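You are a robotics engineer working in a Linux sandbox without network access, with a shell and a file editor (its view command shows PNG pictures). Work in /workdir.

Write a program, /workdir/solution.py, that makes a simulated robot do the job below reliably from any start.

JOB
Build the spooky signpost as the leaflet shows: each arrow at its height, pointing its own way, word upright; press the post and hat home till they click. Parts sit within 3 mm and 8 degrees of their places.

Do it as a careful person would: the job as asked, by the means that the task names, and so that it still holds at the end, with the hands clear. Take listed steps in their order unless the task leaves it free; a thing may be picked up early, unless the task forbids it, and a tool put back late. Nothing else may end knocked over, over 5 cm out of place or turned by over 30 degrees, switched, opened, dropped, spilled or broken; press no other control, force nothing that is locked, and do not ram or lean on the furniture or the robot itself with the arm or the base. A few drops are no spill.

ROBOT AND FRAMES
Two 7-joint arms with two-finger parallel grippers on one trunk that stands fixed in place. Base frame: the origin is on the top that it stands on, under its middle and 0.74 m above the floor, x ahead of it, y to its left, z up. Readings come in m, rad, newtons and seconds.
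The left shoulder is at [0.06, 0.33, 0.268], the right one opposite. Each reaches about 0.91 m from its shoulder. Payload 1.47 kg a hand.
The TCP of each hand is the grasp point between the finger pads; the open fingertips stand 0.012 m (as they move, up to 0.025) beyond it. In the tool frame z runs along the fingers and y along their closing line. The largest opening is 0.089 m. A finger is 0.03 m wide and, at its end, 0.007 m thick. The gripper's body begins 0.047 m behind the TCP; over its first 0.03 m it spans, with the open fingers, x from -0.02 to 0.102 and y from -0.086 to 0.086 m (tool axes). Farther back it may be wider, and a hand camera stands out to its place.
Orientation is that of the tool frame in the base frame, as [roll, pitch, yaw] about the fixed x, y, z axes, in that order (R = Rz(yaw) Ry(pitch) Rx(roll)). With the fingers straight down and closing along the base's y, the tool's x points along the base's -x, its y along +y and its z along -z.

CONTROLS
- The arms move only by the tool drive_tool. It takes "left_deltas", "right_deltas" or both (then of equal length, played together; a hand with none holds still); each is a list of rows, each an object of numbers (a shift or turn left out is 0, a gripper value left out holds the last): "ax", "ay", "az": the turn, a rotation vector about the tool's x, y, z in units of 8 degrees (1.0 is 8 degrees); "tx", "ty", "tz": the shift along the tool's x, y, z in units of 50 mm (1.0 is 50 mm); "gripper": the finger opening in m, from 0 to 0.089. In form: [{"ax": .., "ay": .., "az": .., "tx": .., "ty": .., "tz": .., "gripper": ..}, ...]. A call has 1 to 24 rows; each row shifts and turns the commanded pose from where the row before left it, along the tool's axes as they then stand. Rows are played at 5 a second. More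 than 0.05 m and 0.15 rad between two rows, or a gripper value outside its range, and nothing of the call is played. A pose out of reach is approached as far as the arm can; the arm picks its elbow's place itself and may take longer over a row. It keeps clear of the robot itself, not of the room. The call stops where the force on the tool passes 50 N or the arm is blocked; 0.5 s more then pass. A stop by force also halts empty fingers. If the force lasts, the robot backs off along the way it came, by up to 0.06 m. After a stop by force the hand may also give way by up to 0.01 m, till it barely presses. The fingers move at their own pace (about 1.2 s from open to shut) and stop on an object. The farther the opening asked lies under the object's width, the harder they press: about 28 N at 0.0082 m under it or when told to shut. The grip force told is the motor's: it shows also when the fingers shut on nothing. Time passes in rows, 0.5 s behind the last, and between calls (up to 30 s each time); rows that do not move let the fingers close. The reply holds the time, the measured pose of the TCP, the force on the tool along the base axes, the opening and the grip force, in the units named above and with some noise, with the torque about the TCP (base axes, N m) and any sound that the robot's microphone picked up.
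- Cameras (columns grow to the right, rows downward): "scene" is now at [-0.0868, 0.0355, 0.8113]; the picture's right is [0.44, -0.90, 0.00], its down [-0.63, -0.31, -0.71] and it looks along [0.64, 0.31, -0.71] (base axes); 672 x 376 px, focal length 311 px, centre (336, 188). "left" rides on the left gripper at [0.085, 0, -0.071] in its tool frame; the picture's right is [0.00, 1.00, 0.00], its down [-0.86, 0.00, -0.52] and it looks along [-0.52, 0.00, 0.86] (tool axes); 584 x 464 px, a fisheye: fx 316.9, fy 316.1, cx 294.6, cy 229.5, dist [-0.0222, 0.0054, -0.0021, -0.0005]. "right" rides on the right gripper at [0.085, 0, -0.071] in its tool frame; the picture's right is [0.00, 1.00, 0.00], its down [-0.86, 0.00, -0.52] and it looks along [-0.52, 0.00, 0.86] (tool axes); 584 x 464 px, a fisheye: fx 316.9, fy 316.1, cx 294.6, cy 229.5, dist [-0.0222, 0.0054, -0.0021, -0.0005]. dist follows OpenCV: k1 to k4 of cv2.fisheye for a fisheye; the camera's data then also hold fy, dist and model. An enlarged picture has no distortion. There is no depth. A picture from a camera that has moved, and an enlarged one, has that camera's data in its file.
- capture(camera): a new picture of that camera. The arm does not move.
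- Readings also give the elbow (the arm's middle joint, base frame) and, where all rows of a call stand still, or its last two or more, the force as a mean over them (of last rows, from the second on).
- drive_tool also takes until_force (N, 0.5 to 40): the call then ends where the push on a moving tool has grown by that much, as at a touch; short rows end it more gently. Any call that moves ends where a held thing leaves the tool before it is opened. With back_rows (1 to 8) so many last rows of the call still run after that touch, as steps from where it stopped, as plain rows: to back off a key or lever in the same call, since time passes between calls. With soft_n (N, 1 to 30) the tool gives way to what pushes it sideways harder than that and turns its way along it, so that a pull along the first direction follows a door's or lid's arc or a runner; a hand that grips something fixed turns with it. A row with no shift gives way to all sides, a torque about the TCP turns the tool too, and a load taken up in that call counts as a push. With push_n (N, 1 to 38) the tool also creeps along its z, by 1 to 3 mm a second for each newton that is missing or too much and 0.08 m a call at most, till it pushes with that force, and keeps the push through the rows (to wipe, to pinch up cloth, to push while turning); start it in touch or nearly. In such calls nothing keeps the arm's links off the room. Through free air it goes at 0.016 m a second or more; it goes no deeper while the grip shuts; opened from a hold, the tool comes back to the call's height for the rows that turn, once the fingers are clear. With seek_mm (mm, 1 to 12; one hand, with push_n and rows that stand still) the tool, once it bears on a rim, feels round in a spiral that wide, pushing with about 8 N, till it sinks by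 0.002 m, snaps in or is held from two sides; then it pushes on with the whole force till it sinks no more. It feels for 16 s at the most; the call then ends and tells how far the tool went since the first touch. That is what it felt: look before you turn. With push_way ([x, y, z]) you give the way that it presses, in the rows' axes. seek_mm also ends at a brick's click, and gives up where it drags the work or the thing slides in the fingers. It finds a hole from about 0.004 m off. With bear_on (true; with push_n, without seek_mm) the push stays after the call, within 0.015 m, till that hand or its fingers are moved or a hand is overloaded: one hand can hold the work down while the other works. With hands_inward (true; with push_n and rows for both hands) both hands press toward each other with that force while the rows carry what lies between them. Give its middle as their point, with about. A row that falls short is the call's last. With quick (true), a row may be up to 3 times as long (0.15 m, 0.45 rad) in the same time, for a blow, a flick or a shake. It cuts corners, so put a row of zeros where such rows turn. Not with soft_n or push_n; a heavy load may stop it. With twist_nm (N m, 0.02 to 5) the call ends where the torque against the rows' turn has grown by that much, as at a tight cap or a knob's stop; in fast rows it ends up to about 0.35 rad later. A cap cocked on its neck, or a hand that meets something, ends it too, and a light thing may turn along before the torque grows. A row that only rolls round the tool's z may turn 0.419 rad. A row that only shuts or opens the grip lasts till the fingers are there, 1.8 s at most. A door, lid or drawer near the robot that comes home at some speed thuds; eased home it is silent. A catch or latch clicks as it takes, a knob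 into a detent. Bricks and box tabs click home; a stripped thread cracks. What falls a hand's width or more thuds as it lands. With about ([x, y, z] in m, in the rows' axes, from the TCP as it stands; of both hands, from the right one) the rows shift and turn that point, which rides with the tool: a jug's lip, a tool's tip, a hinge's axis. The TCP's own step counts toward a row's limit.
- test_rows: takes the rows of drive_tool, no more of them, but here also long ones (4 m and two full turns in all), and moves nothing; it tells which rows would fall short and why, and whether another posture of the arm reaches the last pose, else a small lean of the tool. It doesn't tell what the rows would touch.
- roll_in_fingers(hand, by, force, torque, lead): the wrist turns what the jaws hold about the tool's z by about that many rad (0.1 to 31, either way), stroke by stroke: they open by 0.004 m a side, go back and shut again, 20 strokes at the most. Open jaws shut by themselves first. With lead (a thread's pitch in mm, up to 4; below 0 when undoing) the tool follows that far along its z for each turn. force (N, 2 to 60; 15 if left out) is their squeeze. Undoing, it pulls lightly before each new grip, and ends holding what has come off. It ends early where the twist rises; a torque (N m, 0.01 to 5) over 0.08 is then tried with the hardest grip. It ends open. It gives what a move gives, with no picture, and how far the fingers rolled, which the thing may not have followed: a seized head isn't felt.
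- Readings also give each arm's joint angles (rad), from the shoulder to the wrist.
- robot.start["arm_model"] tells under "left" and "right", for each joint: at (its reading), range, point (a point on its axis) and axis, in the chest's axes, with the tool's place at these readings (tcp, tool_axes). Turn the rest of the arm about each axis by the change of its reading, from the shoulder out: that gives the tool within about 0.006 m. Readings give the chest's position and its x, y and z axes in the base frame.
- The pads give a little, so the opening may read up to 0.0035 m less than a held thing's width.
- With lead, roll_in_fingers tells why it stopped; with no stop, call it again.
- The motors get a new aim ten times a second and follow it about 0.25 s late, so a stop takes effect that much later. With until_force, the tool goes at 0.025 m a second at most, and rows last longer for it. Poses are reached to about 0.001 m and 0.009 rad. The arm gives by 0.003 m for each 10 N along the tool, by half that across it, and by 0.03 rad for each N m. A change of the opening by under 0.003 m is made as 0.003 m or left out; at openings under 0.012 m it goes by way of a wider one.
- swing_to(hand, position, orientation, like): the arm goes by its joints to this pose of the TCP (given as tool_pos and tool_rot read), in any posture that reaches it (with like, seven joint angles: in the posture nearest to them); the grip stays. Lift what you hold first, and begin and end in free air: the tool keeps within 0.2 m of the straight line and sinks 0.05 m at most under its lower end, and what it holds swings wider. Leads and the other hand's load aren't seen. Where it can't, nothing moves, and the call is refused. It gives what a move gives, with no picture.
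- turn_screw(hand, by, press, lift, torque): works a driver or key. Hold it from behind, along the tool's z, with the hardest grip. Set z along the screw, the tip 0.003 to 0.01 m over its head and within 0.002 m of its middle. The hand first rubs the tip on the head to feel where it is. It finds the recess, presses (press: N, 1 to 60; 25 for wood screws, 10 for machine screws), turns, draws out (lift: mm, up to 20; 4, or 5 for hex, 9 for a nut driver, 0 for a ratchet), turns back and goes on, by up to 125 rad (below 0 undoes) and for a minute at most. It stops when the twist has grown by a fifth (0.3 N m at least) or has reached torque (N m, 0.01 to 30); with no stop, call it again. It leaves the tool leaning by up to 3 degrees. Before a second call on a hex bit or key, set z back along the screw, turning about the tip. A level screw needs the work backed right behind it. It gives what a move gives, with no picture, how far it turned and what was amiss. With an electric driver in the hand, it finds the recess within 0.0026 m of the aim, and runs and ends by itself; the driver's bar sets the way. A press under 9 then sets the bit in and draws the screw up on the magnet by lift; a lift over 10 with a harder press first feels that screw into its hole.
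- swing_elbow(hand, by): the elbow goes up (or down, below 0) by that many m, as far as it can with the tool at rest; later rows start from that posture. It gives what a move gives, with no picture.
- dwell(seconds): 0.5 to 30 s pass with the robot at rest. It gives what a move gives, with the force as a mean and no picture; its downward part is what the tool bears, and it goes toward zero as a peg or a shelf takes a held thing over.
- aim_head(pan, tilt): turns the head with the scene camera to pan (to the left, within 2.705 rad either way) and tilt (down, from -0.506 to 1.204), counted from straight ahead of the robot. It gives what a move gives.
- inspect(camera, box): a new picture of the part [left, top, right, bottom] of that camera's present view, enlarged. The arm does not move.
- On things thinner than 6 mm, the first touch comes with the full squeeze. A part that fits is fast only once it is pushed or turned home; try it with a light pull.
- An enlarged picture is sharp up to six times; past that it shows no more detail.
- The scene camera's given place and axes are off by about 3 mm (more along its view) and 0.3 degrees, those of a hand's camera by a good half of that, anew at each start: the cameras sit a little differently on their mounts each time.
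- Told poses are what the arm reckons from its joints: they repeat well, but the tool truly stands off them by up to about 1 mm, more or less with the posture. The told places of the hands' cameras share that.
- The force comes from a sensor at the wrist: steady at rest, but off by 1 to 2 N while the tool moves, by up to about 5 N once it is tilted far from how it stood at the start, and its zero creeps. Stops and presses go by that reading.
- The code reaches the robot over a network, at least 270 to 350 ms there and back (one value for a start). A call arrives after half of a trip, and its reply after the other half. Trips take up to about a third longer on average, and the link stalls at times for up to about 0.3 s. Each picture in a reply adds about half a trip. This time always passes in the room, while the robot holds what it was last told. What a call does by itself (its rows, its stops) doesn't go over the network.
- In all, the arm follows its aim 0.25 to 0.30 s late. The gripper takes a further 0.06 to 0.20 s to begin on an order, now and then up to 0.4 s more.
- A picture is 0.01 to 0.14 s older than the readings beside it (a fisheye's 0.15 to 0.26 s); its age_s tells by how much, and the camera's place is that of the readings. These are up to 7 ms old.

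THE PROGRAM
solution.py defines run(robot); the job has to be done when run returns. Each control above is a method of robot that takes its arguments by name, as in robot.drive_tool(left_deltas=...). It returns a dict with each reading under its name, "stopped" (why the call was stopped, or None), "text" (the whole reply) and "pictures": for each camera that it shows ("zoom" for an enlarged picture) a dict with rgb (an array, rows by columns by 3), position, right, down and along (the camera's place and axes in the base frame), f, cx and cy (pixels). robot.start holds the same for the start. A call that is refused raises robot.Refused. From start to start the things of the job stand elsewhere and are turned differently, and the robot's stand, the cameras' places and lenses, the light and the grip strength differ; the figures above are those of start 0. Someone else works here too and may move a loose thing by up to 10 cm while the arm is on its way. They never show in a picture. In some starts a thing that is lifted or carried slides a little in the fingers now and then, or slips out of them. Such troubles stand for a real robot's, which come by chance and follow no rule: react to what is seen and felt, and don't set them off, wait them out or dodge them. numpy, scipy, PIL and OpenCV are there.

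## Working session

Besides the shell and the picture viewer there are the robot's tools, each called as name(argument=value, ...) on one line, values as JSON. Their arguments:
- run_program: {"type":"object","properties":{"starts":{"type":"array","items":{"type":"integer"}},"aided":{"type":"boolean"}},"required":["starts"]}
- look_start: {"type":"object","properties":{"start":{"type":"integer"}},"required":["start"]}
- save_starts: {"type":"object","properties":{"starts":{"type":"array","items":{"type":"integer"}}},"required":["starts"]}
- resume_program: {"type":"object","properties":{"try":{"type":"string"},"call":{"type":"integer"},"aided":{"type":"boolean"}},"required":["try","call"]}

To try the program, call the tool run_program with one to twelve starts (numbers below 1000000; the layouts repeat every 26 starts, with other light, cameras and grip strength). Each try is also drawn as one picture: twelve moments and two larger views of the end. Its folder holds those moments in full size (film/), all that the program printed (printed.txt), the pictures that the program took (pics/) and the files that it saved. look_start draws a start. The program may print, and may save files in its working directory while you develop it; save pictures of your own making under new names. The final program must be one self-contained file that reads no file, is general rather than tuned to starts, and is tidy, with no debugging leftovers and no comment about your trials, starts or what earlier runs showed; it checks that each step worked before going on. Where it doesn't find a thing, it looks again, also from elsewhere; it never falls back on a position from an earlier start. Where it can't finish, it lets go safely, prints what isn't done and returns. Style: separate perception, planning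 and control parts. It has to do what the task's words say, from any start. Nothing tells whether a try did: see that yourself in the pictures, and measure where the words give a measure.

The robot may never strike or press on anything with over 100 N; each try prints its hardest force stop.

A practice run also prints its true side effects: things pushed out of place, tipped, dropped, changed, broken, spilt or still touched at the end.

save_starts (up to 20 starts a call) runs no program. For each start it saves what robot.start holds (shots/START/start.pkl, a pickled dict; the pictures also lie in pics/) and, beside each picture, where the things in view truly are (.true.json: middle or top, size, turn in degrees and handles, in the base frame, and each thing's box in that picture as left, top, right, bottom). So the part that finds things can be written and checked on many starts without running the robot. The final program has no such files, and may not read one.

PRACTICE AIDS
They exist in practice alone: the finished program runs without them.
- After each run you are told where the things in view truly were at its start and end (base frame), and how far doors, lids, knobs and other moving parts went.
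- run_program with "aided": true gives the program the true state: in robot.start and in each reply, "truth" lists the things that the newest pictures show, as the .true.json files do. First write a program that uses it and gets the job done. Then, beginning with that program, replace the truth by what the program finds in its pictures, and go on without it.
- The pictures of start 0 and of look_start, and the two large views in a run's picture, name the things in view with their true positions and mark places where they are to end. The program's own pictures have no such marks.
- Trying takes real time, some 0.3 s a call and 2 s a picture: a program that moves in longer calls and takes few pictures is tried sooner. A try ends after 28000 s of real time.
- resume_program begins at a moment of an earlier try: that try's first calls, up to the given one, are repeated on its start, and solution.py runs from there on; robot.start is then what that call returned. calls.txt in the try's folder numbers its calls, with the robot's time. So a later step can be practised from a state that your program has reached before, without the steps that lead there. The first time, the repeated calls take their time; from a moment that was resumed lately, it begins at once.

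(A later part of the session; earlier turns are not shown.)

```bash
cd /workdir && cat src/30_camera.py
```

```text
# ====================================================================================== perception

class Picture:
    """A picture with its camera's pose (x right, y down, z along the view), the hand as it stood and what it held."""

    def __init__(self, rgb, camera, lens, tool=None, opening=0.0, load=()):
        self.rgb, self.camera, self.lens, self.tool, self.opening, self.load = rgb, camera, lens, tool, opening, load
        self._slopes, self._fields = None, {}

    @property
    def eye(self):
        return self.camera[:3, 3]

    def project(self, points):
        local = apply(inverse(self.camera), points)
        flat = local[..., :2] / np.maximum(local[..., 2:], 1e-4)
        if 'dist' in self.lens:
            radius = np.linalg.norm(flat, axis=-1, keepdims=True) + 1e-12
            off_axis = np.arctan(radius)
            flat = flat / radius * off_axis * np.polyval([*self.lens['dist'][::-1], 1], off_axis ** 2)
        return flat * (self.lens['f'], self.lens.get('fy', self.lens['f'])) + (self.lens['cx'], self.lens['cy'])

    def on_level(self, pixel, height):
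        """Where the ray through a pixel of an undistorted picture has this height."""
        flat = (np.asarray(pixel, float) - (self.lens['cx'], self.lens['cy'])) / self.lens['f']
        ray = self.camera[:3, :3] @ (*flat, 1)
        return self.eye + ray * (height - self.eye[2]) / ray[2]

    def scale(self, point):
        """Pixels to the metre at a point."""
        return self.lens['f'] / max(apply(inverse(self.camera), point)[2], 0.02)

    def inside(self, pixels, border=3):
        height, width = self.rgb.shape[:2]
        return np.all((pixels >= border) & (pixels < (width - border, height - border)), -1)

    def slopes(self):
        """Each colour's slope to the right and downward, in units of the picture's grain."""
        if self._slopes is None:
            tone = cv2.GaussianBlur(np.sqrt(self.rgb.astype(np.float32) + 6), (0, 0), 1.1)
            right, down = cv2.Sobel(tone, -1, 1, 0) / 8, cv2.Sobel(tone, -1, 0, 1) / 8
            size = np.sqrt(np.sum(right ** 2 + down ** 2, 2))
            grain = max(np.percentile(size[size > 0], 35), 0.012)
            self._slopes = right / grain, down / grain
        return self._slopes

    def edge_field(self, blur):
        """Strength times cosine and sine of twice the edges' direction, spread over so many pixels."""
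        if blur not in self._fields:
            right, down = self.slopes()
            xx, yy, xy = np.sum(right * right, 2), np.sum(down * down, 2), np.sum(right * down, 2)
            weight = 1 / (xx + yy + 36)
            self._fields[blur] = [cv2.GaussianBlur(part * weight, (0, 0), blur) for part in (xx - yy, 2 * xy)]
        return self._fields[blur]


@dataclass
class Fit:
    """A part's pose as fitted, with the share of its edges that the pictures confirm."""
    pose: np.ndarray
    score: float = 0.0


def sample(image, pixels):
    pixels = np.asarray(pixels, np.float32)
    return cv2.remap(image, pixels[..., 0], pixels[..., 1], cv2.INTER_LINEAR, borderMode=cv2.BORDER_REPLICATE)


def behind_shape(points, eye, shape, place):
    """Which points the shape hides from the eye."""
    back = inverse(place)
    points, eye = apply(back, points), apply(back, eye)
    quads = shape.quads[np.sum(shape.normals * (eye - shape.quads[:, 0]), 1) > 0] - eye
    normals = np.cross(quads[:, 2] - quads[:, 0], quads[:, 3] - quads[:, 1])
    fences = np.cross(quads, np.roll(quads, -1, 1))
    rays = points - eye
    within = np.all((rays @ fences.reshape(-1, 3).T).reshape(len(rays), -1, 4) <= 1e-14, 2)
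    share = np.sum(normals * quads[:, 0], 1) / np.minimum(rays @ normals.T, -1e-15)
    return np.any(within & (share < 1 - 0.4 * MM / np.linalg.norm(rays, axis=1, keepdims=True)), 1)


def behind_hand(points, picture):
    """Which points the fingers or the gripper's body hide."""
    if picture.tool is None:
        return np.zeros(len(points), bool)
    back = inverse(picture.tool)
    eye = apply(back, picture.eye)
    rays = (apply(back, points) - eye)[:, None] + 1e-12
    boxes = hand_boxes(picture.opening)[:BOXES_IN_VIEW]
    first, second = (boxes[:, 0] - 0.6 * MM - eye) / rays, (boxes[:, 1] + 0.6 * MM - eye) / rays
    enter, leave = np.minimum(first, second).max(2), np.maximum(first, second).min(2)
    return np.any((enter < leave) & (enter > 0) & (enter < 1), 1)


def visible(points, picture, things):
    """Which points the picture shows, with the hand and these (shape, pose) things in the way."""
    shown = picture.inside(picture.project(points)) & ~behind_hand(points, picture)
    for shape, place in [*things, *picture.load]:
        if shown.any():
            shown[shown] = ~behind_shape(points[shown], picture.eye, shape, place)
    return shown


def outline(picture, shape, place, others=(), most=260):
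    """Points (in the shape's frame) on the edges that the picture should show, their pixels and their normals."""
    toward = apply(inverse(place), picture.eye) - shape.edge_points
    left, right = np.sum(toward * shape.left_normals, 1) > 0, np.sum(toward * shape.right_normals, 1) > 0
    chosen = np.flatnonzero((left != right) | (left & right & shape.creased))
    chosen = chosen[picture.inside(picture.project(apply(place, shape.edge_points[chosen])))]
    if len(chosen) > most:
        chosen = chosen[np.linspace(0, len(chosen) - 1, most).astype(int)]
    chosen = chosen[visible(apply(place, shape.edge_points[chosen]), picture, [(shape, place), *others])]
    points = shape.edge_points[chosen]
    pixels = picture.project(apply(place, points))
    way = picture.project(apply(place, points + shape.edge_ways[chosen] * MM)) - pixels
    clear = np.linalg.norm(way, axis=1) > 0.3 * MM * picture.scale(apply(place, shape.middle))
    return points[clear], pixels[clear], unit(way[clear, ::-1] * (1, -1))


def find_edges(picture, pixels, normals, span):
    """For each pixel, how far along its normal the likeliest edge lies, and how clear (0 to 1) it is."""
    steps = np.arange(-math.ceil(span) - 1, math.ceil(span) + 1.1, 0.5 if span < 8 else 1.0)
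    line = pixels[:, None] + steps[:, None] * normals[:, None]
    sideways = (normals[:, ::-1] * (1, -1))[:, None]
    right, down = (sum(sample(slope, line + k * sideways) for k in (-2, 0, 2)) / 3 for slope in picture.slopes())
    across = np.linalg.norm(right * normals[:, None, :1] + down * normals[:, None, 1:], axis=2)
    along = np.linalg.norm(right * sideways[..., :1] + down * sideways[..., 1:], axis=2)
    before, size, after = across[:, :-2], across[:, 1:-1], across[:, 2:]
    peaks = (size >= before) & (size > after) & (size > 1.5 * along[:, 1:-1])
    best = np.argmax(peaks * size ** 2 / (size ** 2 + 25) * size ** 0.25 * np.exp(-(steps[1:-1] / span) ** 2), 1)
    before, size, after, peak = (a[np.arange(len(best)), best] for a in (before, size, after, peaks))
    nudge = np.clip((before - after) / np.minimum(2 * (before - 2 * size + after), -1e-9), -0.5, 0.5)
    return steps[1:-1][best] + nudge * (steps[1] - steps[0]), peak * size ** 4 / (size ** 4 + 2.5 ** 4)


def edge_terms(picture, shape, place, others, span):
    """A function of (part's pose, camera's pose) that gives the weighted misfits to the edges found."""
    points, pixels, normals = outline(picture, shape, place, others)
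    if len(points) == 0:
        return lambda part, camera: np.zeros(0), np.zeros(0)
    offsets, clearness = find_edges(picture, pixels, normals, span)
    found = pixels + offsets[:, None] * normals

    def misfit(part, camera):
        return np.sum((picture.project(apply(picture.camera @ inverse(camera) @ part, points)) - found) * normals, 1)
    return misfit, clearness


def robust_step(misfit, weights, loose, centre, span):
    """The parameters that best cancel the misfits; outliers count little, and a prior draws them to centre."""
    count = len(loose)
    base = misfit(np.zeros(count))
    slopes = np.column_stack([(misfit(np.eye(count)[k] * 1e-5) - base) / 1e-5 for k in range(count)])
    prior, step = np.diag(1 / np.square(loose)), np.zeros(count)
    for width in (span, span / 2, span / 3, span / 4):
        left = base + slopes @ step
        width = max(width, 0.6)
        trust = weights / (1 + (left / width) ** 2) ** 2 / (2 * width) ** 2
        step = np.linalg.solve(slopes.T @ (slopes * trust[:, None]) + prior, prior @ centre - slopes.T @ (base * trust))
    return step


def nudged(place, pivot, step):
    return shifted(turned(place, step[3:6], pivot), step[:3])


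def agreement(pictures, shape, place, others=()):
    """The share of the shape's edges that the pictures show where they should be."""
    hits = []
    for picture in pictures:
        _, pixels, normals = outline(picture, shape, place, others)
        if len(pixels):
            allowed = max(1.2, shape.rough * picture.scale(apply(place, shape.middle)))
            offsets, clearness = find_edges(picture, pixels, normals, 1.5 * allowed)
            hits += list(clearness * np.exp(-(offsets / allowed) ** 4))
    return float(np.sum(hits) / max(len(hits), 30))


def refine(pictures, shape, place, loose, others=(), spans=(7, 5, 3.5, 2.2, 1.5, 1.5), anchor=None):
    """Moves a pose till the shape's edges lie on those in the pictures.

    loose tells how far it may stray from the anchor, along and about the base axes. Spans count in the shape's roughness.
    """
    anchor = place if anchor is None else anchor
    for span in spans:
        pivot = apply(place, shape.middle)
        pixels = max(2.0, span * shape.rough * pictures[-1].scale(pivot))
        terms = [edge_terms(picture, shape, place, others, pixels) for picture in pictures]
        centre = np.r_[apply(anchor, shape.middle) - pivot, place[:3, :3] @ turn_between(place, anchor)]

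        def misfit(step):
            moved = nudged(place, pivot, step)
            return np.concatenate([term(moved, picture.camera) for (term, _), picture in zip(terms, pictures)])
        step = robust_step(misfit, np.concatenate([weights for _, weights in terms]), loose, centre, pixels)
        if shape.round:
            step[3:] -= (step[3:] @ place[:3, 2]) * place[:3, 2]
        place = nudged(place, pivot, step)
    return Fit(place, agreement(pictures, shape, place, others))


def slide(picture, shape, place, reach, others=()):
    """Shifts a pose sideways by up to reach, to where its outline matches best."""
    _, pixels, normals = outline(picture, shape, place, others, most=120)
    if len(pixels) < 12:
        return Fit(place, -1.0)
    middle = apply(place, shape.middle)
    scale = picture.scale(middle)
    stride = blur = max(1, round(2.3 * shape.rough * scale), math.ceil(reach * scale / 85))
    steps = np.arange(-int(reach * scale / stride), int(reach * scale / stride) + 1) * stride
    shifts = np.stack(np.meshgrid(steps, steps), -1).reshape(-1, 2)
    cosine, sine = (sample(part, pixels[:, None] + shifts) for part in picture.edge_field(blur))
    match = ((normals[:, 0] ** 2 - normals[:, 1] ** 2) @ cosine + (2 * normals[:, 0] * normals[:, 1]) @ sine)
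    best = np.argmax(match)
    moved = picture.on_level(picture.project(middle) + shifts[best], middle[2])
    return Fit(shifted(place, moved - middle), float(match[best] / max(len(pixels), 30)))


def best_fit(fits):
    return max(fits, key=lambda fit: fit.score)


def likeliest(picture, shape, guesses, reach, others, count):
    """So many of the guessed poses as match best when shifted by up to reach."""
    starts = sorted((slide(picture, shape, guess, reach, others) for guess in guesses), key=lambda fit: -fit.score)
    return [start.pose for start in starts[:count]]


def locate(picture, shape, guesses, reach, loose, others=(), tries=3):
    """The best fit that starts from one of the guessed poses, shifted by up to reach."""
    starts = likeliest(picture, shape, guesses, reach, others, tries)
    return best_fit(refine([picture], shape, start, loose, others) for start in starts)
```

```bash
cd /workdir && cat src/40_survey.py
```

```text
def from_above(pictures, place, low, high, sharpness=1500):
    """Pictures from one viewpoint merged into one that looks straight down on a rectangle in a pose's frame.

    Later pictures cover earlier ones and take over the first one's exposure. Sharpness is in pixels to the metre.
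    """
    last = pictures[-1]
    eye = apply(inverse(place), last.eye)
    lens = {'f': sharpness * eye[2], 'cx': (eye[0] - low[0]) * sharpness, 'cy': (high[1] - eye[1]) * sharpness}
    xs, ys = np.meshgrid(np.arange(low[0], high[0], 1 / sharpness), np.arange(high[1], low[1], -1 / sharpness))
    points = apply(place, np.stack([xs, ys, np.zeros_like(xs)], -1))
    first = merged = sample(pictures[0].rgb, pictures[0].project(points)).astype(np.float32)
    for picture in pictures[1:]:
        pixels = picture.project(points)
        share = np.clip(np.minimum(pixels, np.array(picture.rgb.shape[1::-1]) - pixels).min(-1) / 25 - 0.1, 0, 1)
        if share.max() == 1:
            tile = sample(picture.rgb, pixels).astype(np.float32)
            tile *= np.median((first[share == 1] + 1) / (tile[share == 1] + 1), 0)
            merged = merged + (tile - merged) * share[..., None]
    camera = frame(last.eye, place[:3, 0], -Z)
    return Picture(merged.clip(0, 255).astype(np.uint8), camera, lens, last.tool, last.opening, last.load)


def silhouette(picture, things):
    """A mask of the pixels that these (shape, pose) things cover."""
    mask = np.zeros(picture.rgb.shape[:2], np.uint8)
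    for shape, place in things:
        for quad in picture.project(apply(place, shape.quads)):
            cv2.fillConvexPoly(mask, np.round(quad.clip(-9999, 9999)).astype(np.int32), 1)
    return mask > 0


# How far a fitted pose may stray from its guess, along and about the base axes.
SHIFTED = np.array([0.01, 0.01, 1e-5, 1e-4, 1e-4, 0.01])
FLAT = np.array([0.01, 0.01, 1e-4, 1e-3, 1e-3, 0.2])
LYING = np.array([0.01, 0.01, 2e-4, 0.03, 0.03, 0.2])
FREE = np.array([0.01, 0.01, 0.003, 0.2, 0.2, 0.2])
THREADED = np.array([4e-4, 4e-4, 0.005, 0.05, 0.05, 0.05])
SURE, CLEAR = 0.5, 0.8


def plainer(plain, other):
    """The plain fit, unless the other one is clearly better."""
    return other if other.score > plain.score + 0.04 else plain


def locate_lying(picture, scene, shape, guesses, reach, others, enough=CLEAR):
    """The best fit of a part that lies as guessed or, if that does not fit well enough, aslant."""
    starts = likeliest(picture, shape, guesses, reach, others, 4)
    fit = best_fit(refine([picture], shape, start, LYING, others) for start in starts)
    if fit.score > enough:
        return fit
    leanings = [fit.pose] + [leaning for start in (fit.pose, *starts[:2]) for leaning in scene.leanings(shape, start)]
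    return plainer(fit, locate(picture, shape, leanings, 7 * MM, FREE, others, tries=5))


def seen_spins(kind):
    """Turns about a part's axis that may change its looks but not its fitting."""
    return tipped(0, 15, 30, axis=Z) if kind is PUMPKINS else tipped(0)


def stem_mistaken(picture, place):
    """Whether a pumpkin's fit takes its socket for its green stem or the other way round."""
    stem_faces_camera = apply(inverse(place), picture.eye)[2] > PUMPKIN.middle[2]
    spot = [Z * 23.5 * MM * stem_faces_camera]
    tone = np.log(cv2.GaussianBlur(picture.rgb, (0, 0), 2) + np.float32(4)) @ np.float32((-1, 2, -1))
    end, body = (np.median(sample(tone, picture.project(apply(place, points))[None])) for points in (spot, PUMPKIN.cloud))
    return (end - body > 0.22) != stem_faces_camera


def locate_loose(picture, scene, part):
    """The best fit of a loose part near where it was last seen, in whichever way it rests."""
    kind, others = part.kind, scene.things(part)

    def vetted(fit):
        return Fit(fit.pose, fit.score / 2) if kind is PUMPKINS and stem_mistaken(picture, fit.pose) else fit
    fit = vetted(locate_lying(picture, scene, kind.shape, [part.pose @ spin for spin in seen_spins(kind)], 10 * MM, others))
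    spot = apply(part.pose, kind.shape.middle)
    for rest in kind.rests:
        if fit.score < 0.93:
            guesses = [scene.resting(kind.shape, pose(turn=Z * turn) @ rest, spot) for turn in kind.headings(rest)]
            fit = plainer(fit, vetted(locate_lying(picture, scene, kind.shape, guesses, 14 * MM, others)))
    return plainer(fit, refine([picture], kind.shape, fit.pose, FREE, others))


def locate_again(earlier, picture, shape, place, others):
    """The pose that fits a new picture as well as an earlier one; None if the part is no longer there."""
    alone = locate(picture, shape, [place], 7 * MM, FREE, others)
    if alone.score < SURE:
        return None
    both = plainer(refine([earlier, picture], shape, place, LYING, others),
                   refine([earlier, picture], shape, alone.pose, FREE, others))
    return both.pose if np.linalg.norm(apply(both.pose - alone.pose, shape.middle)) < 3 * MM else alone.pose


def locate_held(picture, shape, expected, others=()):
    """A held part's pose in the tool frame; it may have slid or turned between the pads."""
    back = inverse(picture.tool)
    view = Picture(picture.rgb, back @ picture.camera, picture.lens, np.eye(4), picture.opening)
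    others = [(other, back @ place) for other, place in others]
    firm = refine([view], shape, expected, np.array([0.5 * MM, 0.3 * MM, 0.2 * MM, 0.01, 0.01, 0.01]), others)
    pivot, down = Z * (fingertip(picture.opening) - 8 * MM), back[:3, 2] * (-1, 0, -1)
    if firm.score > 0.7:
        turns, sags = (0, -4, 4, -8, 8), (0,)
    else:
        turns, sags = (np.arange(-44, 45, 2), (0, 6, 13, 20, 28)) if shape.long else (np.arange(-45, 46, 5), (0, 5))
    guesses = [shifted(turned(expected, Y * turn * DEG, pivot), down * sag * MM) for turn in turns for sag in sags]
    loose = np.array([5 * MM, 0.5 * MM, 4 * MM, 0.05, 0.2, 0.03])
    return plainer(firm, locate(view, shape, guesses, 10 * MM, loose, others, tries=4))


def finger_offset(picture):
    """How far the middle between the fingers lies off the tool's axis, by their mirror symmetry."""
    ys, zs = np.meshgrid(np.arange(-300, 301) * 0.1 * MM, np.arange(-15, 20) * MM)
    faces = picture.project(apply(picture.tool, np.stack([np.full_like(ys, 16 * MM), ys, zs], -1)))
    slopes = np.tanh(sample(picture.slopes()[0], faces).mean(2) / 8)
    mirrored = sum(np.convolve(row, row)[540:661] for row in slopes)
    return (np.argmin(mirrored) - 60) * 0.05 * MM


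def word_lead(picture, word, place):
    """By how much an arrow's word matches better upright than on its head; about 0 where it can't be read."""
    side = np.sign(apply(inverse(place), picture.eye)[1])
    xs, zs = np.meshgrid(42 - side * np.arange(-28, 28, 0.25), np.arange(20, 0, -0.25))
    face = apply(place, np.stack([xs, np.full_like(xs, side * 2.4), zs], -1) * MM)
    seen = cv2.GaussianBlur(np.log(sample(picture.rgb, picture.project(face)) + np.float32(5)).mean(2), (0, 0), 1.5)
    letters = cv2.putText(np.zeros((120, 600), np.uint8), word.text, (10, 95), cv2.FONT_HERSHEY_TRIPLEX, 3, 255, 3)
    left, top, width, height = cv2.boundingRect(letters)
    letters = cv2.resize(letters[top:top + height, left:left + width], (int(4 * word.width), int(4 * word.height)),
                         interpolation=cv2.INTER_AREA)
    letters = cv2.GaussianBlur(np.pad(letters, 4).astype(np.float32), (0, 0), 2) * (-1 if word.dark else 1)
    upright, inverted = (cv2.matchTemplate(seen, way, cv2.TM_CCOEFF_NORMED).max() for way in (letters, cv2.flip(letters, -1)))
    return upright - inverted if max(upright, inverted) > 0.45 else 0.0


def flipped(arrow):
    """The pose of an arrow turned over, which leaves its outline as it is."""
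    return arrow @ turned(np.eye(4), X * math.pi, ARROW.middle)


def find_board(picture):
    """The mat with its leaflet, wherever it lies under the camera."""
    below = pose(picture.eye * (1, 1, 0))
    view = from_above([picture], below, (-0.5, -0.5), (0.5, 0.5), sharpness=600)
    starts = likeliest(view, BOARD, [below @ turn for turn in tipped(*range(0, 360, 4), axis=Z)], 0.3, (), 8)
    return locate(view, BOARD, starts, 0.02, FLAT * (9, 9, 1, 1, 1, 1), tries=8)


def calibrate(pictures, base, others):
    """The error of the camera's mount and the base's pose that fit pictures of the base from several sides.

    The edges are first found in each picture on its own, as the pictures may disagree by several millimetres.
    """
    told, error = [picture.camera for picture in pictures], np.zeros(6)
    loose = np.r_[[2 * MM] * 3, [0.2 * DEG] * 3, FLAT]
    places = [locate(picture, BASE, [base], 15 * MM, FREE, others).pose for picture in pictures]
    for search, widths in ((2, (60, 10, 3)), (4, (4,)), (3, (3,)), (2, (2,)), (2, (2,))):
        terms = [edge_terms(picture, BASE, place, others, search) for picture, place in zip(pictures, places)]

        def misfit(step):
            mount, moved = pose(*(error + step[:6]).reshape(2, 3)), nudged(base, base[:3, 3], step[6:])
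            return np.concatenate([term(moved, camera @ mount) for (term, _), camera in zip(terms, told)])
        for width in widths:
            step = robust_step(misfit, np.concatenate([w for _, w in terms]), loose, np.r_[-error, np.zeros(6)], width)
            error, base = error + step[:6], nudged(base, base[:3, 3], step[6:])
        for picture, camera in zip(pictures, told):
            picture.camera = camera @ pose(*error.reshape(2, 3))
        places = [base] * len(pictures)
    return pose(*error.reshape(2, 3)), Fit(base, min(agreement([picture], BASE, base, others) for picture in pictures))


# Logarithms of red over green and of blue over green, their leeway, and the least and most brightness; the mat is 0.
COLOURS = {'green': (-0.45, -0.55, 0.3, -1.4, 0.6), 'purple': (0.4, 0.7, 0.35, -1.4, 0.6),
           'orange': (0.62, -0.55, 0.29, -1.4, 0.6), 'yellow': (0.22, -1.05, 0.35, -1.4, 0.6),
           'tan': (0.23, -0.2, 0.16, -0.8, 1.0), 'white': (0.09, -0.02, 0.1, 0.15, 1.2),
           'black': (0.06, 0.07, 0.13, -3.0, -0.5), 'brown': (0.34, -0.24, 0.16, -2.2, -0.45),
           'moss': (-0.11, -0.19, 0.1, -1.4, -0.1)}


class Survey:
    """A picture from above, squared with the board, in which things are found by colour and told by their edges."""

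    def __init__(self, picture, scene):
        self.picture, self.scene = picture, scene
        self.scale = picture.scale(scene.board[:3, 3])
        tone = np.log(cv2.GaussianBlur(picture.rgb.astype(np.float32), (0, 0), 0.8) + 4)
        mat = apply(scene.board, np.stack(np.meshgrid(np.linspace(-0.22, 0.22, 40), np.linspace(-0.19, 0.11, 40), MAT_TOP),
                                          -1).reshape(-1, 3))
        tone -= np.median(sample(tone, picture.project(mat[visible(mat, picture, [])])[None])[0], 0)
        self.on_table = silhouette(picture, [(TABLE, ROOM)])
        self.red, self.blue, self.brightness = tone[..., 0] - tone[..., 1], tone[..., 2] - tone[..., 1], tone.mean(2)

    def likeness(self, colour):
        red, blue, leeway, darkest, brightest = COLOURS[colour]
        near = np.exp(-(((self.red - red) ** 2 + (self.blue - blue) ** 2) / leeway ** 2) ** 2)
        return (near * (self.brightness > darkest) * (self.brightness < brightest) * self.on_table).astype(np.float32)

    def seeds(self, colour, shape, known):
        """The peaks and pixels of the likeliest patches of a colour that no known thing but the base covers."""
        sizes = np.sort(shape.high - shape.low) * self.scale
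        covered = silhouette(self.picture, [thing for thing in [*known, *self.picture.load] if thing[0] is not BASE])
        weight = self.likeness(colour) * (cv2.dilate(covered.astype(np.uint8), np.ones((5, 5))) == 0)
        if colour == 'tan':
            wall = cv2.getStructuringElement(cv2.MORPH_ELLIPSE, (int(12 * MM * self.scale) | 1,) * 2)
            weight *= np.clip(2.5 * cv2.morphologyEx(self.brightness, cv2.MORPH_TOPHAT, wall) - 0.2, 0, 1)
        smooth = cv2.GaussianBlur(weight, (0, 0), 1.5 * MM * self.scale)
        _, patches, facts, _ = cv2.connectedComponentsWithStats((smooth > 0.2).astype(np.uint8))
        weight *= (patches > 0) & (facts[patches, cv2.CC_STAT_AREA] < (3 * sizes[1] * sizes[2] if shape.long else np.inf))
        heap = cv2.GaussianBlur(weight, (0, 0), sizes[1] / 3)
        while heap.max() > 0.03:
            peak = cv2.minMaxLoc(heap)[3]
            pixels = np.argwhere(weight > 0)
            patch = patches == patches[tuple(pixels[np.argmin(np.linalg.norm(pixels - peak[::-1], axis=1))])]
            yield np.array(peak, float), np.argwhere(patch)[:, ::-1]
            if shape.long:
                heap = cv2.GaussianBlur(np.multiply(weight, ~patch, out=weight), (0, 0), sizes[1] / 3)
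            else:
                cv2.circle(heap, peak, int(0.9 * sizes[1]), 0, -1)

    def guesses(self, kind, rest, peak, pixels):
        """Poses in one way of resting that could give this patch."""
        extent = np.ptp(apply(rest, kind.shape.cloud), axis=0)
        height = self.scene.ground(self.picture.on_level(peak, BASE_TOP)) + extent[2] / 2
        spot, turns = self.picture.on_level(peak, height), kind.headings(rest)
        if extent[0] > 0.08:
            middle, sides, slope = cv2.minAreaRect(pixels.astype(np.float32))
            slope = slope * DEG + (sides[1] > sides[0]) * math.pi / 2
            spot = self.picture.on_level(middle, height)
            way = self.picture.on_level(np.add(middle, (math.cos(slope), math.sin(slope))), height) - spot
            turns = math.atan2(way[1], way[0]) + np.add.outer((0, 180), np.arange(-12, 13, 4)).ravel() * DEG
        return [self.scene.resting(kind.shape, pose(turn=Z * turn) @ rest, spot) for turn in turns]

    def find(self, kind, colour, known, count=1):
        """Fits of up to so many things of a kind and colour, apart from the known things."""
        shape, likeness, fits = kind.shape, self.likeness(colour), []
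        for peak, pixels in itertools.islice(self.seeds(colour, shape, known), count + 5):
            fit = Fit(None, -1)
            for rest in kind.rests:
                if fit.score < 0.7:
                    guesses = self.guesses(kind, rest, peak, pixels)
                    other = locate_lying(self.picture, self.scene, shape, guesses, 10 * MM, known, enough=0.7)
                    fit = best_fit([fit, Fit(other.pose, other.score * (1 if rest is kind.rests[0] else 0.9))])
            covered = silhouette(self.picture, [(shape, fit.pose)])
            fit.score *= min(1, 2.5 * likeness[covered].sum() / max(covered.sum(), 1))
            fit.score *= self.picture.inside(self.picture.project(apply(fit.pose, shape.cloud))).mean()
            if fit.score > 0.4:
                fits.append(fit)
            if len(distinct([fit for fit in fits if fit.score > 0.58], shape)) == count:
                break
        return distinct(fits, shape)[:count]

    def note_board(self):
        fit = refine([self.picture], BOARD, self.scene.board, FLAT, spans=(5, 3, 2, 1))
        if fit.score > SURE:
            self.scene.board = level(fit.pose, 0)

    def note_signpost(self):
        """Finds the base with what has been fitted to it, where it was or else by its colour."""
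        scene, fittings = self.scene, [(BOARD_FITTINGS, self.scene.board)]
        if scene.base is None:
            scene.base = next((level(fit.pose, MAT_TOP) for fit in self.find(BASES, 'moss', fittings)), None)
            return
        middle = apply(scene.base, Z * BASE_TOP)
        group = Group(scene.signpost(), middle)
        fit = locate(self.picture, group, [np.eye(4)], 10 * MM, FLAT, fittings)
        if fit.score < 0.6:
            guesses = [turned(np.eye(4), Z * turn * DEG, middle) for turn in range(-60, 61, 5)]
            fit = best_fit([fit, locate(self.picture, group, guesses, 0.12, FLAT, fittings, tries=6)])
        if fit.score > 0.45:
            scene.move_signpost(level(fit.pose, 0))

    def note_loose_parts(self):
        """Finds the parts that are still to be fitted; of like ones, the nearest to the base comes first."""
        scene = self.scene
        if scene.base is None:
            return
        known = [(BOARD_FITTINGS, scene.board), *scene.signpost()]
        loose = [part for part in scene.parts if not part.done and part is not scene.held]
        for kind, colour in dict.fromkeys((part.kind, part.colour) for part in loose):
            alike = [part for part in loose if part.colour == colour]
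            fits = []
            if kind is POSTS:
                fit = locate(self.picture, POST, [scene.board @ HOLDER], 6 * MM, LYING, known)
                fits = [fit] if fit.score > 0.4 else []
            fits = fits or self.find(kind, colour, known, len(alike))
            unseen = [Fit(part.pose) for part in alike if part.pose is not None
                      and visible(apply(part.pose, kind.shape.cloud[::20]), self.picture, known).mean() < 0.7]
            places = [fit.pose for fit in distinct(fits + unseen, kind.shape)[:len(alike)]]
            for part, place in itertools.zip_longest(alike, sorted(places, key=lambda place: distance(place, scene.base))):
                part.pose = place
            known += [(kind.shape, place) for place in places]


def distinct(fits, shape):
    """The fits, best first, without those that lie where a better one does."""
    kept = []
    for fit in sorted(fits, key=lambda fit: -fit.score):
        if all(np.linalg.norm(apply(fit.pose - other.pose, shape.middle)) > 15 * MM for other in kept):
            kept.append(fit)
    return kept
```

```bash
cd /workdir && cat src/50_space.py
```

```text
# ======================================================================================== planning

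class Trouble(Exception):
    """A step did not work out."""


class Slipped(Trouble):
    """The held part has left the fingers."""


class Hopeless(Trouble):
    """A step did not work out, and trying again would not help."""


UPPER_ARM, FOREARM, WRIST_OFFSET, WRIST_TO_TCP, ARM_RADIUS = 0.2977, 0.3512, 0.076, 0.247, 0.05
FOREARM_CRANK, ELBOW_HOUSING, WRIST_HOUSING = 12.75 * DEG, 0.09, 0.065
CAMERA_AT = np.array([0.085, 0, -0.071])


class Posture:
    """The arm for tool poses, with the elbow up: where elbow and wrist are and the wrist's three angles."""

    def __init__(self, tools):
        along = tools[..., :3, 2]
        self.tools, self.knuckle = tools, tools[..., :3, 3] - WRIST_TO_TCP * along
        forearm = self.knuckle - SHOULDER - UPPER_ARM * Z
        for _ in range(5):
            inward = unit(dot(forearm, along)[..., None] * along - forearm)
            self.wrist = self.knuckle + WRIST_OFFSET * inward
            span = np.linalg.norm(self.wrist - SHOULDER, axis=-1, keepdims=True)
            outward, self.left = (self.wrist - SHOULDER) / span, unit(np.cross(Z, self.wrist - SHOULDER))
            ahead = np.minimum((UPPER_ARM ** 2 - FOREARM ** 2 + span ** 2) / (2 * span), UPPER_ARM)
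            self.elbow = (SHOULDER + ahead * outward
                          + np.sqrt(np.maximum(UPPER_ARM ** 2 - ahead ** 2, 0)) * np.cross(outward, self.left))
            line = unit(self.wrist - self.elbow)
            forearm = math.cos(FOREARM_CRANK) * line + math.sin(FOREARM_CRANK) * np.cross(self.left, line)
        self.span, self.hinge = span[..., 0], unit(np.cross(forearm, along))
        self.twist = np.arctan2(-dot(along, self.left), dot(along, np.cross(self.left, forearm)))
        self.bend = np.arccos(np.clip(dot(forearm, along), -1, 1))
        self.roll = np.arctan2(-dot(inward, tools[..., :3, 1]), -dot(inward, tools[..., :3, 0]))

    def points(self):
        """Points along the arm's middle, with the housings that stand out to its left."""
        crank, forearm = (self.elbow + share * (self.wrist - self.elbow) for share in (0.4, 0.7))
        housing = ELBOW_HOUSING * self.left
        stops = [self.knuckle + 0.047 * self.tools[..., :3, 2], self.knuckle, self.wrist, self.wrist + WRIST_HOUSING * self.hinge,
                 forearm, crank, crank + housing, self.elbow + housing, self.elbow]
        return np.concatenate([np.linspace(a, b, 3, endpoint=False, axis=-2) for a, b in zip(stops, stops[1:])], -2)

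    def spares(self):
        """How far the arm is from each of its limits; 1 is ample. A wrist that is nearly straight is a limit too."""
        return np.stack([(UPPER_ARM + FOREARM - 0.008 - self.span) / 0.03, (self.span - 0.2) / 0.05,
                         (165 * DEG - np.abs(self.roll)) / (25 * DEG), (100 * DEG - np.abs(self.twist)) / (25 * DEG),
                         (130 * DEG - self.bend) / (20 * DEG), (self.bend - 22 * DEG) / (18 * DEG),
                         (wall_gap(self.elbow, self.left) - 0.025) / 0.04])


def wall_gap(elbow, left):
    """How far the elbow's housing is from the wall."""
    return WALL - apply(inverse(ROOM), elbow + ELBOW_HOUSING * left)[..., 1] - ARM_RADIUS


def strain(tools):
    """A cost that grows near the arm's limits and is infinite beyond them."""
    spares = Posture(tools).spares()
    return np.where(spares.min(0) < 0, np.inf, 2 * np.sum(np.maximum(1 - spares, 0) ** 2, 0))


def downward(position, heading, lean=(0, 0, 0)):
    """The tool pose that points down with its x axis along a heading, then turned by a rotation vector."""
    return pose(position, lean) @ frame((0, 0, 0), (math.cos(heading), math.sin(heading), 0), -Z)


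def heading_and_lean(tool):
    lean = swing(-Z, tool[:3, 2])
    x_axis = pose(turn=-lean)[:3, :3] @ tool[:3, 0]
    return math.atan2(x_axis[1], x_axis[0]), lean


def bearing(point):
    return math.atan2(point[1] - SHOULDER[1], point[0] - SHOULDER[0])


def tilt(tools):
    return np.arccos(np.clip(-tools[..., 2, 2], -1, 1))


def sweep(start, end, step=0.03):
    """Poses along a straight line, turning the way that keeps the last joint within its range."""
    (first, first_lean), (last, last_lean) = heading_and_lean(start), heading_and_lean(end)
    expected = Posture(end).roll - Posture(start).roll + bearing(end[:3, 3]) - bearing(start[:3, 3])
    turn = expected + wrap(last - first - expected)
    count = math.ceil(max(distance(start, end) / step, (abs(turn) + np.linalg.norm(last_lean - first_lean)) / 0.14, 1))
    return [downward(start[:3, 3] * (1 - s) + end[:3, 3] * s, first + turn * s, first_lean * (1 - s) + last_lean * s)
            for s in np.arange(1, count + 1) / count]


def raised(tool, height):
    """The pose lifted to a height, and shifted if the arm would not reach it there or would come near the wall."""
    tool = shifted(tool, Z * max(0, height - tool[2, 3]))
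    for _ in range(60):
        posture = Posture(tool)
        outward = posture.wrist - SHOULDER
        if posture.span > UPPER_ARM + FOREARM - 0.01:
            tool = shifted(tool, -0.005 * unit(outward) * (1, 1, 0.2))
        elif wall_gap(posture.elbow, posture.left) < 0.03:
            tool = shifted(tool, 0.005 * unit(outward * (1, 1, 0)))
        else:
            break
    return tool


def backed(tool, length):
    return tool @ pose(-Z * length)


def box_corners(boxes):
    return np.concatenate([boxes[:, picks, (0, 1, 2)] for picks in itertools.product((0, 1), repeat=3)])


def hand_gap(tool, opening, points):
    """How far the hand stays from these points."""
    local = apply(inverse(tool), points)
    local = local[np.all((local > (-0.08, -0.115, -0.2)) & (local < (0.135, 0.115, 0.05)), 1)]
    if len(local) == 0:
        return 0.025
    boxes = hand_boxes(opening)
    outside = np.maximum(boxes[:, None, 0] - local, local - boxes[:, None, 1]).clip(0)
    return min(0.025, math.sqrt(dot(outside, outside).min()))


def squeeze_cost(gap, least, ample):
    return np.inf if gap < least else 2 * max(0, (ample - gap) / (ample - least)) ** 2


def cheapest_chain(costs, tightness):
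    """The stops from 0 to 1 that cost least. Only the stops and legs that come into question have their tightness judged."""
    judged = {(0, 0), (1, 1)}
    while True:
        totals, onward = dijkstra(costs, indices=1, return_predecessors=True)
        if totals[0] == np.inf:
            return None
        chain = [0]
        while chain[-1] != 1:
            chain.append(onward[chain[-1]])
        legs = [leg for leg in (*zip(chain, chain), *zip(chain, chain[1:])) if leg not in judged]
        if not legs:
            return chain
        for a, b in legs:
            judged |= {(a, b), (b, a)}
            tight = tightness(a, b)
            extra = 150 * tight if tight < 1 else np.inf
            if a == b:
                costs[a, :] = costs[:, a] = costs[a, :] + extra / 2
            else:
                costs[a, b] = costs[b, a] = costs[a, b] + extra
            if tight > 0:
                break


class Space:
    """The room that the hand, what it holds and the arm have among the things, with one part left out."""

    def __init__(self, scene, without=None):
        self.scene, self.without = scene, without
        self.points = np.concatenate([[-Z]] + [apply(place, shape.cloud) for shape, place in scene.things(without)])
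        self.fewer_points = thinned(self.points, 4 * MM)
        self.tree = cKDTree(self.fewer_points)
        self.load = [thinned(apply(place, shape.cloud), 4 * MM) for shape, place in scene.load(np.eye(4))]

    def above_ground(self, tools, opening):
        corners = box_corners(hand_boxes(opening))
        corners = np.swapaxes(tools[..., :3, :3] @ corners.T, -1, -2) + tools[..., None, :3, 3]
        return np.min(corners[..., 2] - self.scene.ground(corners, border=4 * MM), -1)

    def arm_gap(self, tool):
        points = Posture(tool).points()
        return min(self.tree.query(points, distance_upper_bound=0.12)[0].min(), points[:, 2].min()) - ARM_RADIUS

    def hand_gap(self, tool, opening):
        roughly = hand_gap(tool, opening, self.fewer_points)
        return hand_gap(tool, opening, self.points) if MM < roughly < 0.017 else roughly

    def part_gap(self, points):
        return min(self.tree.query(points, distance_upper_bound=0.025)[0].min(), points[:, 2].min() - MAT_TOP)

    def free_gap(self, tool, opening):
        """The least distance of the hand, its load and the arm from the things and the ground."""
        return min(hand_gap(tool, opening, self.fewer_points), self.arm_gap(tool), self.above_ground(tool, opening),
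                   *(self.part_gap(apply(tool, points)) for points in self.load))

    def load_height(self, tool):
        return apply(tool, self.load[0])[:, 2].min()

    def waypoints(self, start, end):
        """Poses by which a path may lead: above its ends and, with a load, low down round the base."""
        heights = [start[2, 3], end[2, 3], *np.arange(min(start[2, 3], end[2, 3]) + 0.03, 0.46, 0.04)]
        stops = [raised(tool, height) for tool in (start, end) for height in heights if height > tool[2, 3] + 5 * MM]
        if self.load:
            spots = [self.scene.base[:3, 3] + radius * turn[:3, 0]
                     for radius in (0.065, 0.1, 0.15) for turn in tipped(*range(0, 360, 30), axis=Z)]
            for spot, tool in itertools.product([start[:3, 3], *spots], (start, end)):
                beside = shifted(tool, (spot - tool[:3, 3]) * (1, 1, 0))
                stops += [shifted(beside, Z * (height - self.load_height(tool))) for height in (0.06, 0.095)]
                if tool is end and self.load_height(end) > 0.12:
                    stops.append(beside)
        return stops

    def route(self, start, end, opening):
        """Poses that lead from start to end through free air; a load stays low, so that it would not fall far."""
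        stops = np.array([start, end, *self.waypoints(start, end)])
        berth = min(0.02, *(self.free_gap(tool, opening) - MM for tool in (start, end)))
        least_spare = min(-0.3, Posture(stops[:2]).spares().min() - 0.05)

        def tightness(tools):
            """0 where all the poses have the berth that is wanted, 1 or more where one of them is not to be used."""
            worst = float(Posture(tools).spares().min() < least_spare)
            for tool in sorted(tools, key=lambda tool: distance(tool, tools[len(tools) // 2])):
                if worst < 1:
                    wanted = np.clip(berth + min(distance(tool, start), distance(tool, end)) / 8, MM, 0.02)
                    worst = max(worst, 2 - 2 * self.free_gap(tool, opening) / wanted)
            return worst
        risks = np.array([max(1, self.load_height(tool) / 0.03 - 1) if self.load else 1 for tool in stops])
        turns = Posture(stops).roll + [bearing(tool[:3, 3]) for tool in stops]
        ways = stops[:, None, :3, 3] - stops[:, :3, 3]
        rows = np.maximum(np.linalg.norm(ways, axis=2) / 0.02, np.abs(turns[:, None] - turns) / 0.14)
        if self.load:
            rows[(np.abs(ways[..., 2]) > 0.05) & (np.linalg.norm(ways[..., :2], axis=2) > 0.06)] = np.inf
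        chain = cheapest_chain((rows + 1) * (risks[:, None] + risks) / 2,
                               lambda a, b: tightness(np.array(sweep(stops[a], stops[b], 0.015))))
        if chain is None:
            raise Trouble('there is no clear way')
        legs = [sweep(stops[a], stops[b], 0.02 if self.load else 0.03) for a, b in zip(chain, chain[1:])]
        return [tool for leg in legs for tool in (*leg, leg[-1])][:-1]

    def viewpoint(self, point, slant, range_, near, opening, subject=None, face=None, used=(), heading=None):
        """A tool pose whose camera sees a point from this range and this angle off the vertical.

        It is near the given pose or heading and unlike the used ones. Few of the subject's points are hidden from it,
        and it does not see a face with the given normal edge on.
        """
        things, best, least = self.scene.things(self.without), None, np.inf
        for turn, off_axis, farther in itertools.product(np.arange(24) * 15 * DEG, (30 * DEG, 12 * DEG), (1, 1.35)):
            tool = downward((0, 0, 0), turn) @ pose(turn=Y * (off_axis - slant))
            sight = np.array([-math.sin(off_axis), 0, math.cos(off_axis)])
            tool = shifted(tool, point - apply(tool, CAMERA_AT + sight * range_ * farther))
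            cost = strain(tool) + 3 * (farther - 1) + abs(off_axis - slant)
            cost += (0.3 * abs(Posture(tool).roll - Posture(near).roll) if heading is None else 3 * abs(wrap(turn - heading)))
            cost += sum(4 * max(0, 1 - abs(wrap(turn - heading_and_lean(other)[0]))) for other in used)
            if face is not None:
                cost += 12 * max(0, 0.35 - abs(tool[:3, :3] @ sight @ face))
            if cost >= least or self.free_gap(tool, opening) < 0.018:
                continue
            cost += squeeze_cost(self.arm_gap(tool), 0, 0.06)
            if subject is not None:
                cost += 5 * np.mean(np.any([behind_shape(subject, apply(tool, CAMERA_AT), *thing) for thing in things], 0))
            if cost < least:
                best, least = tool, cost
        if best is None:
            raise Trouble('there is no room to look')
        return best
```

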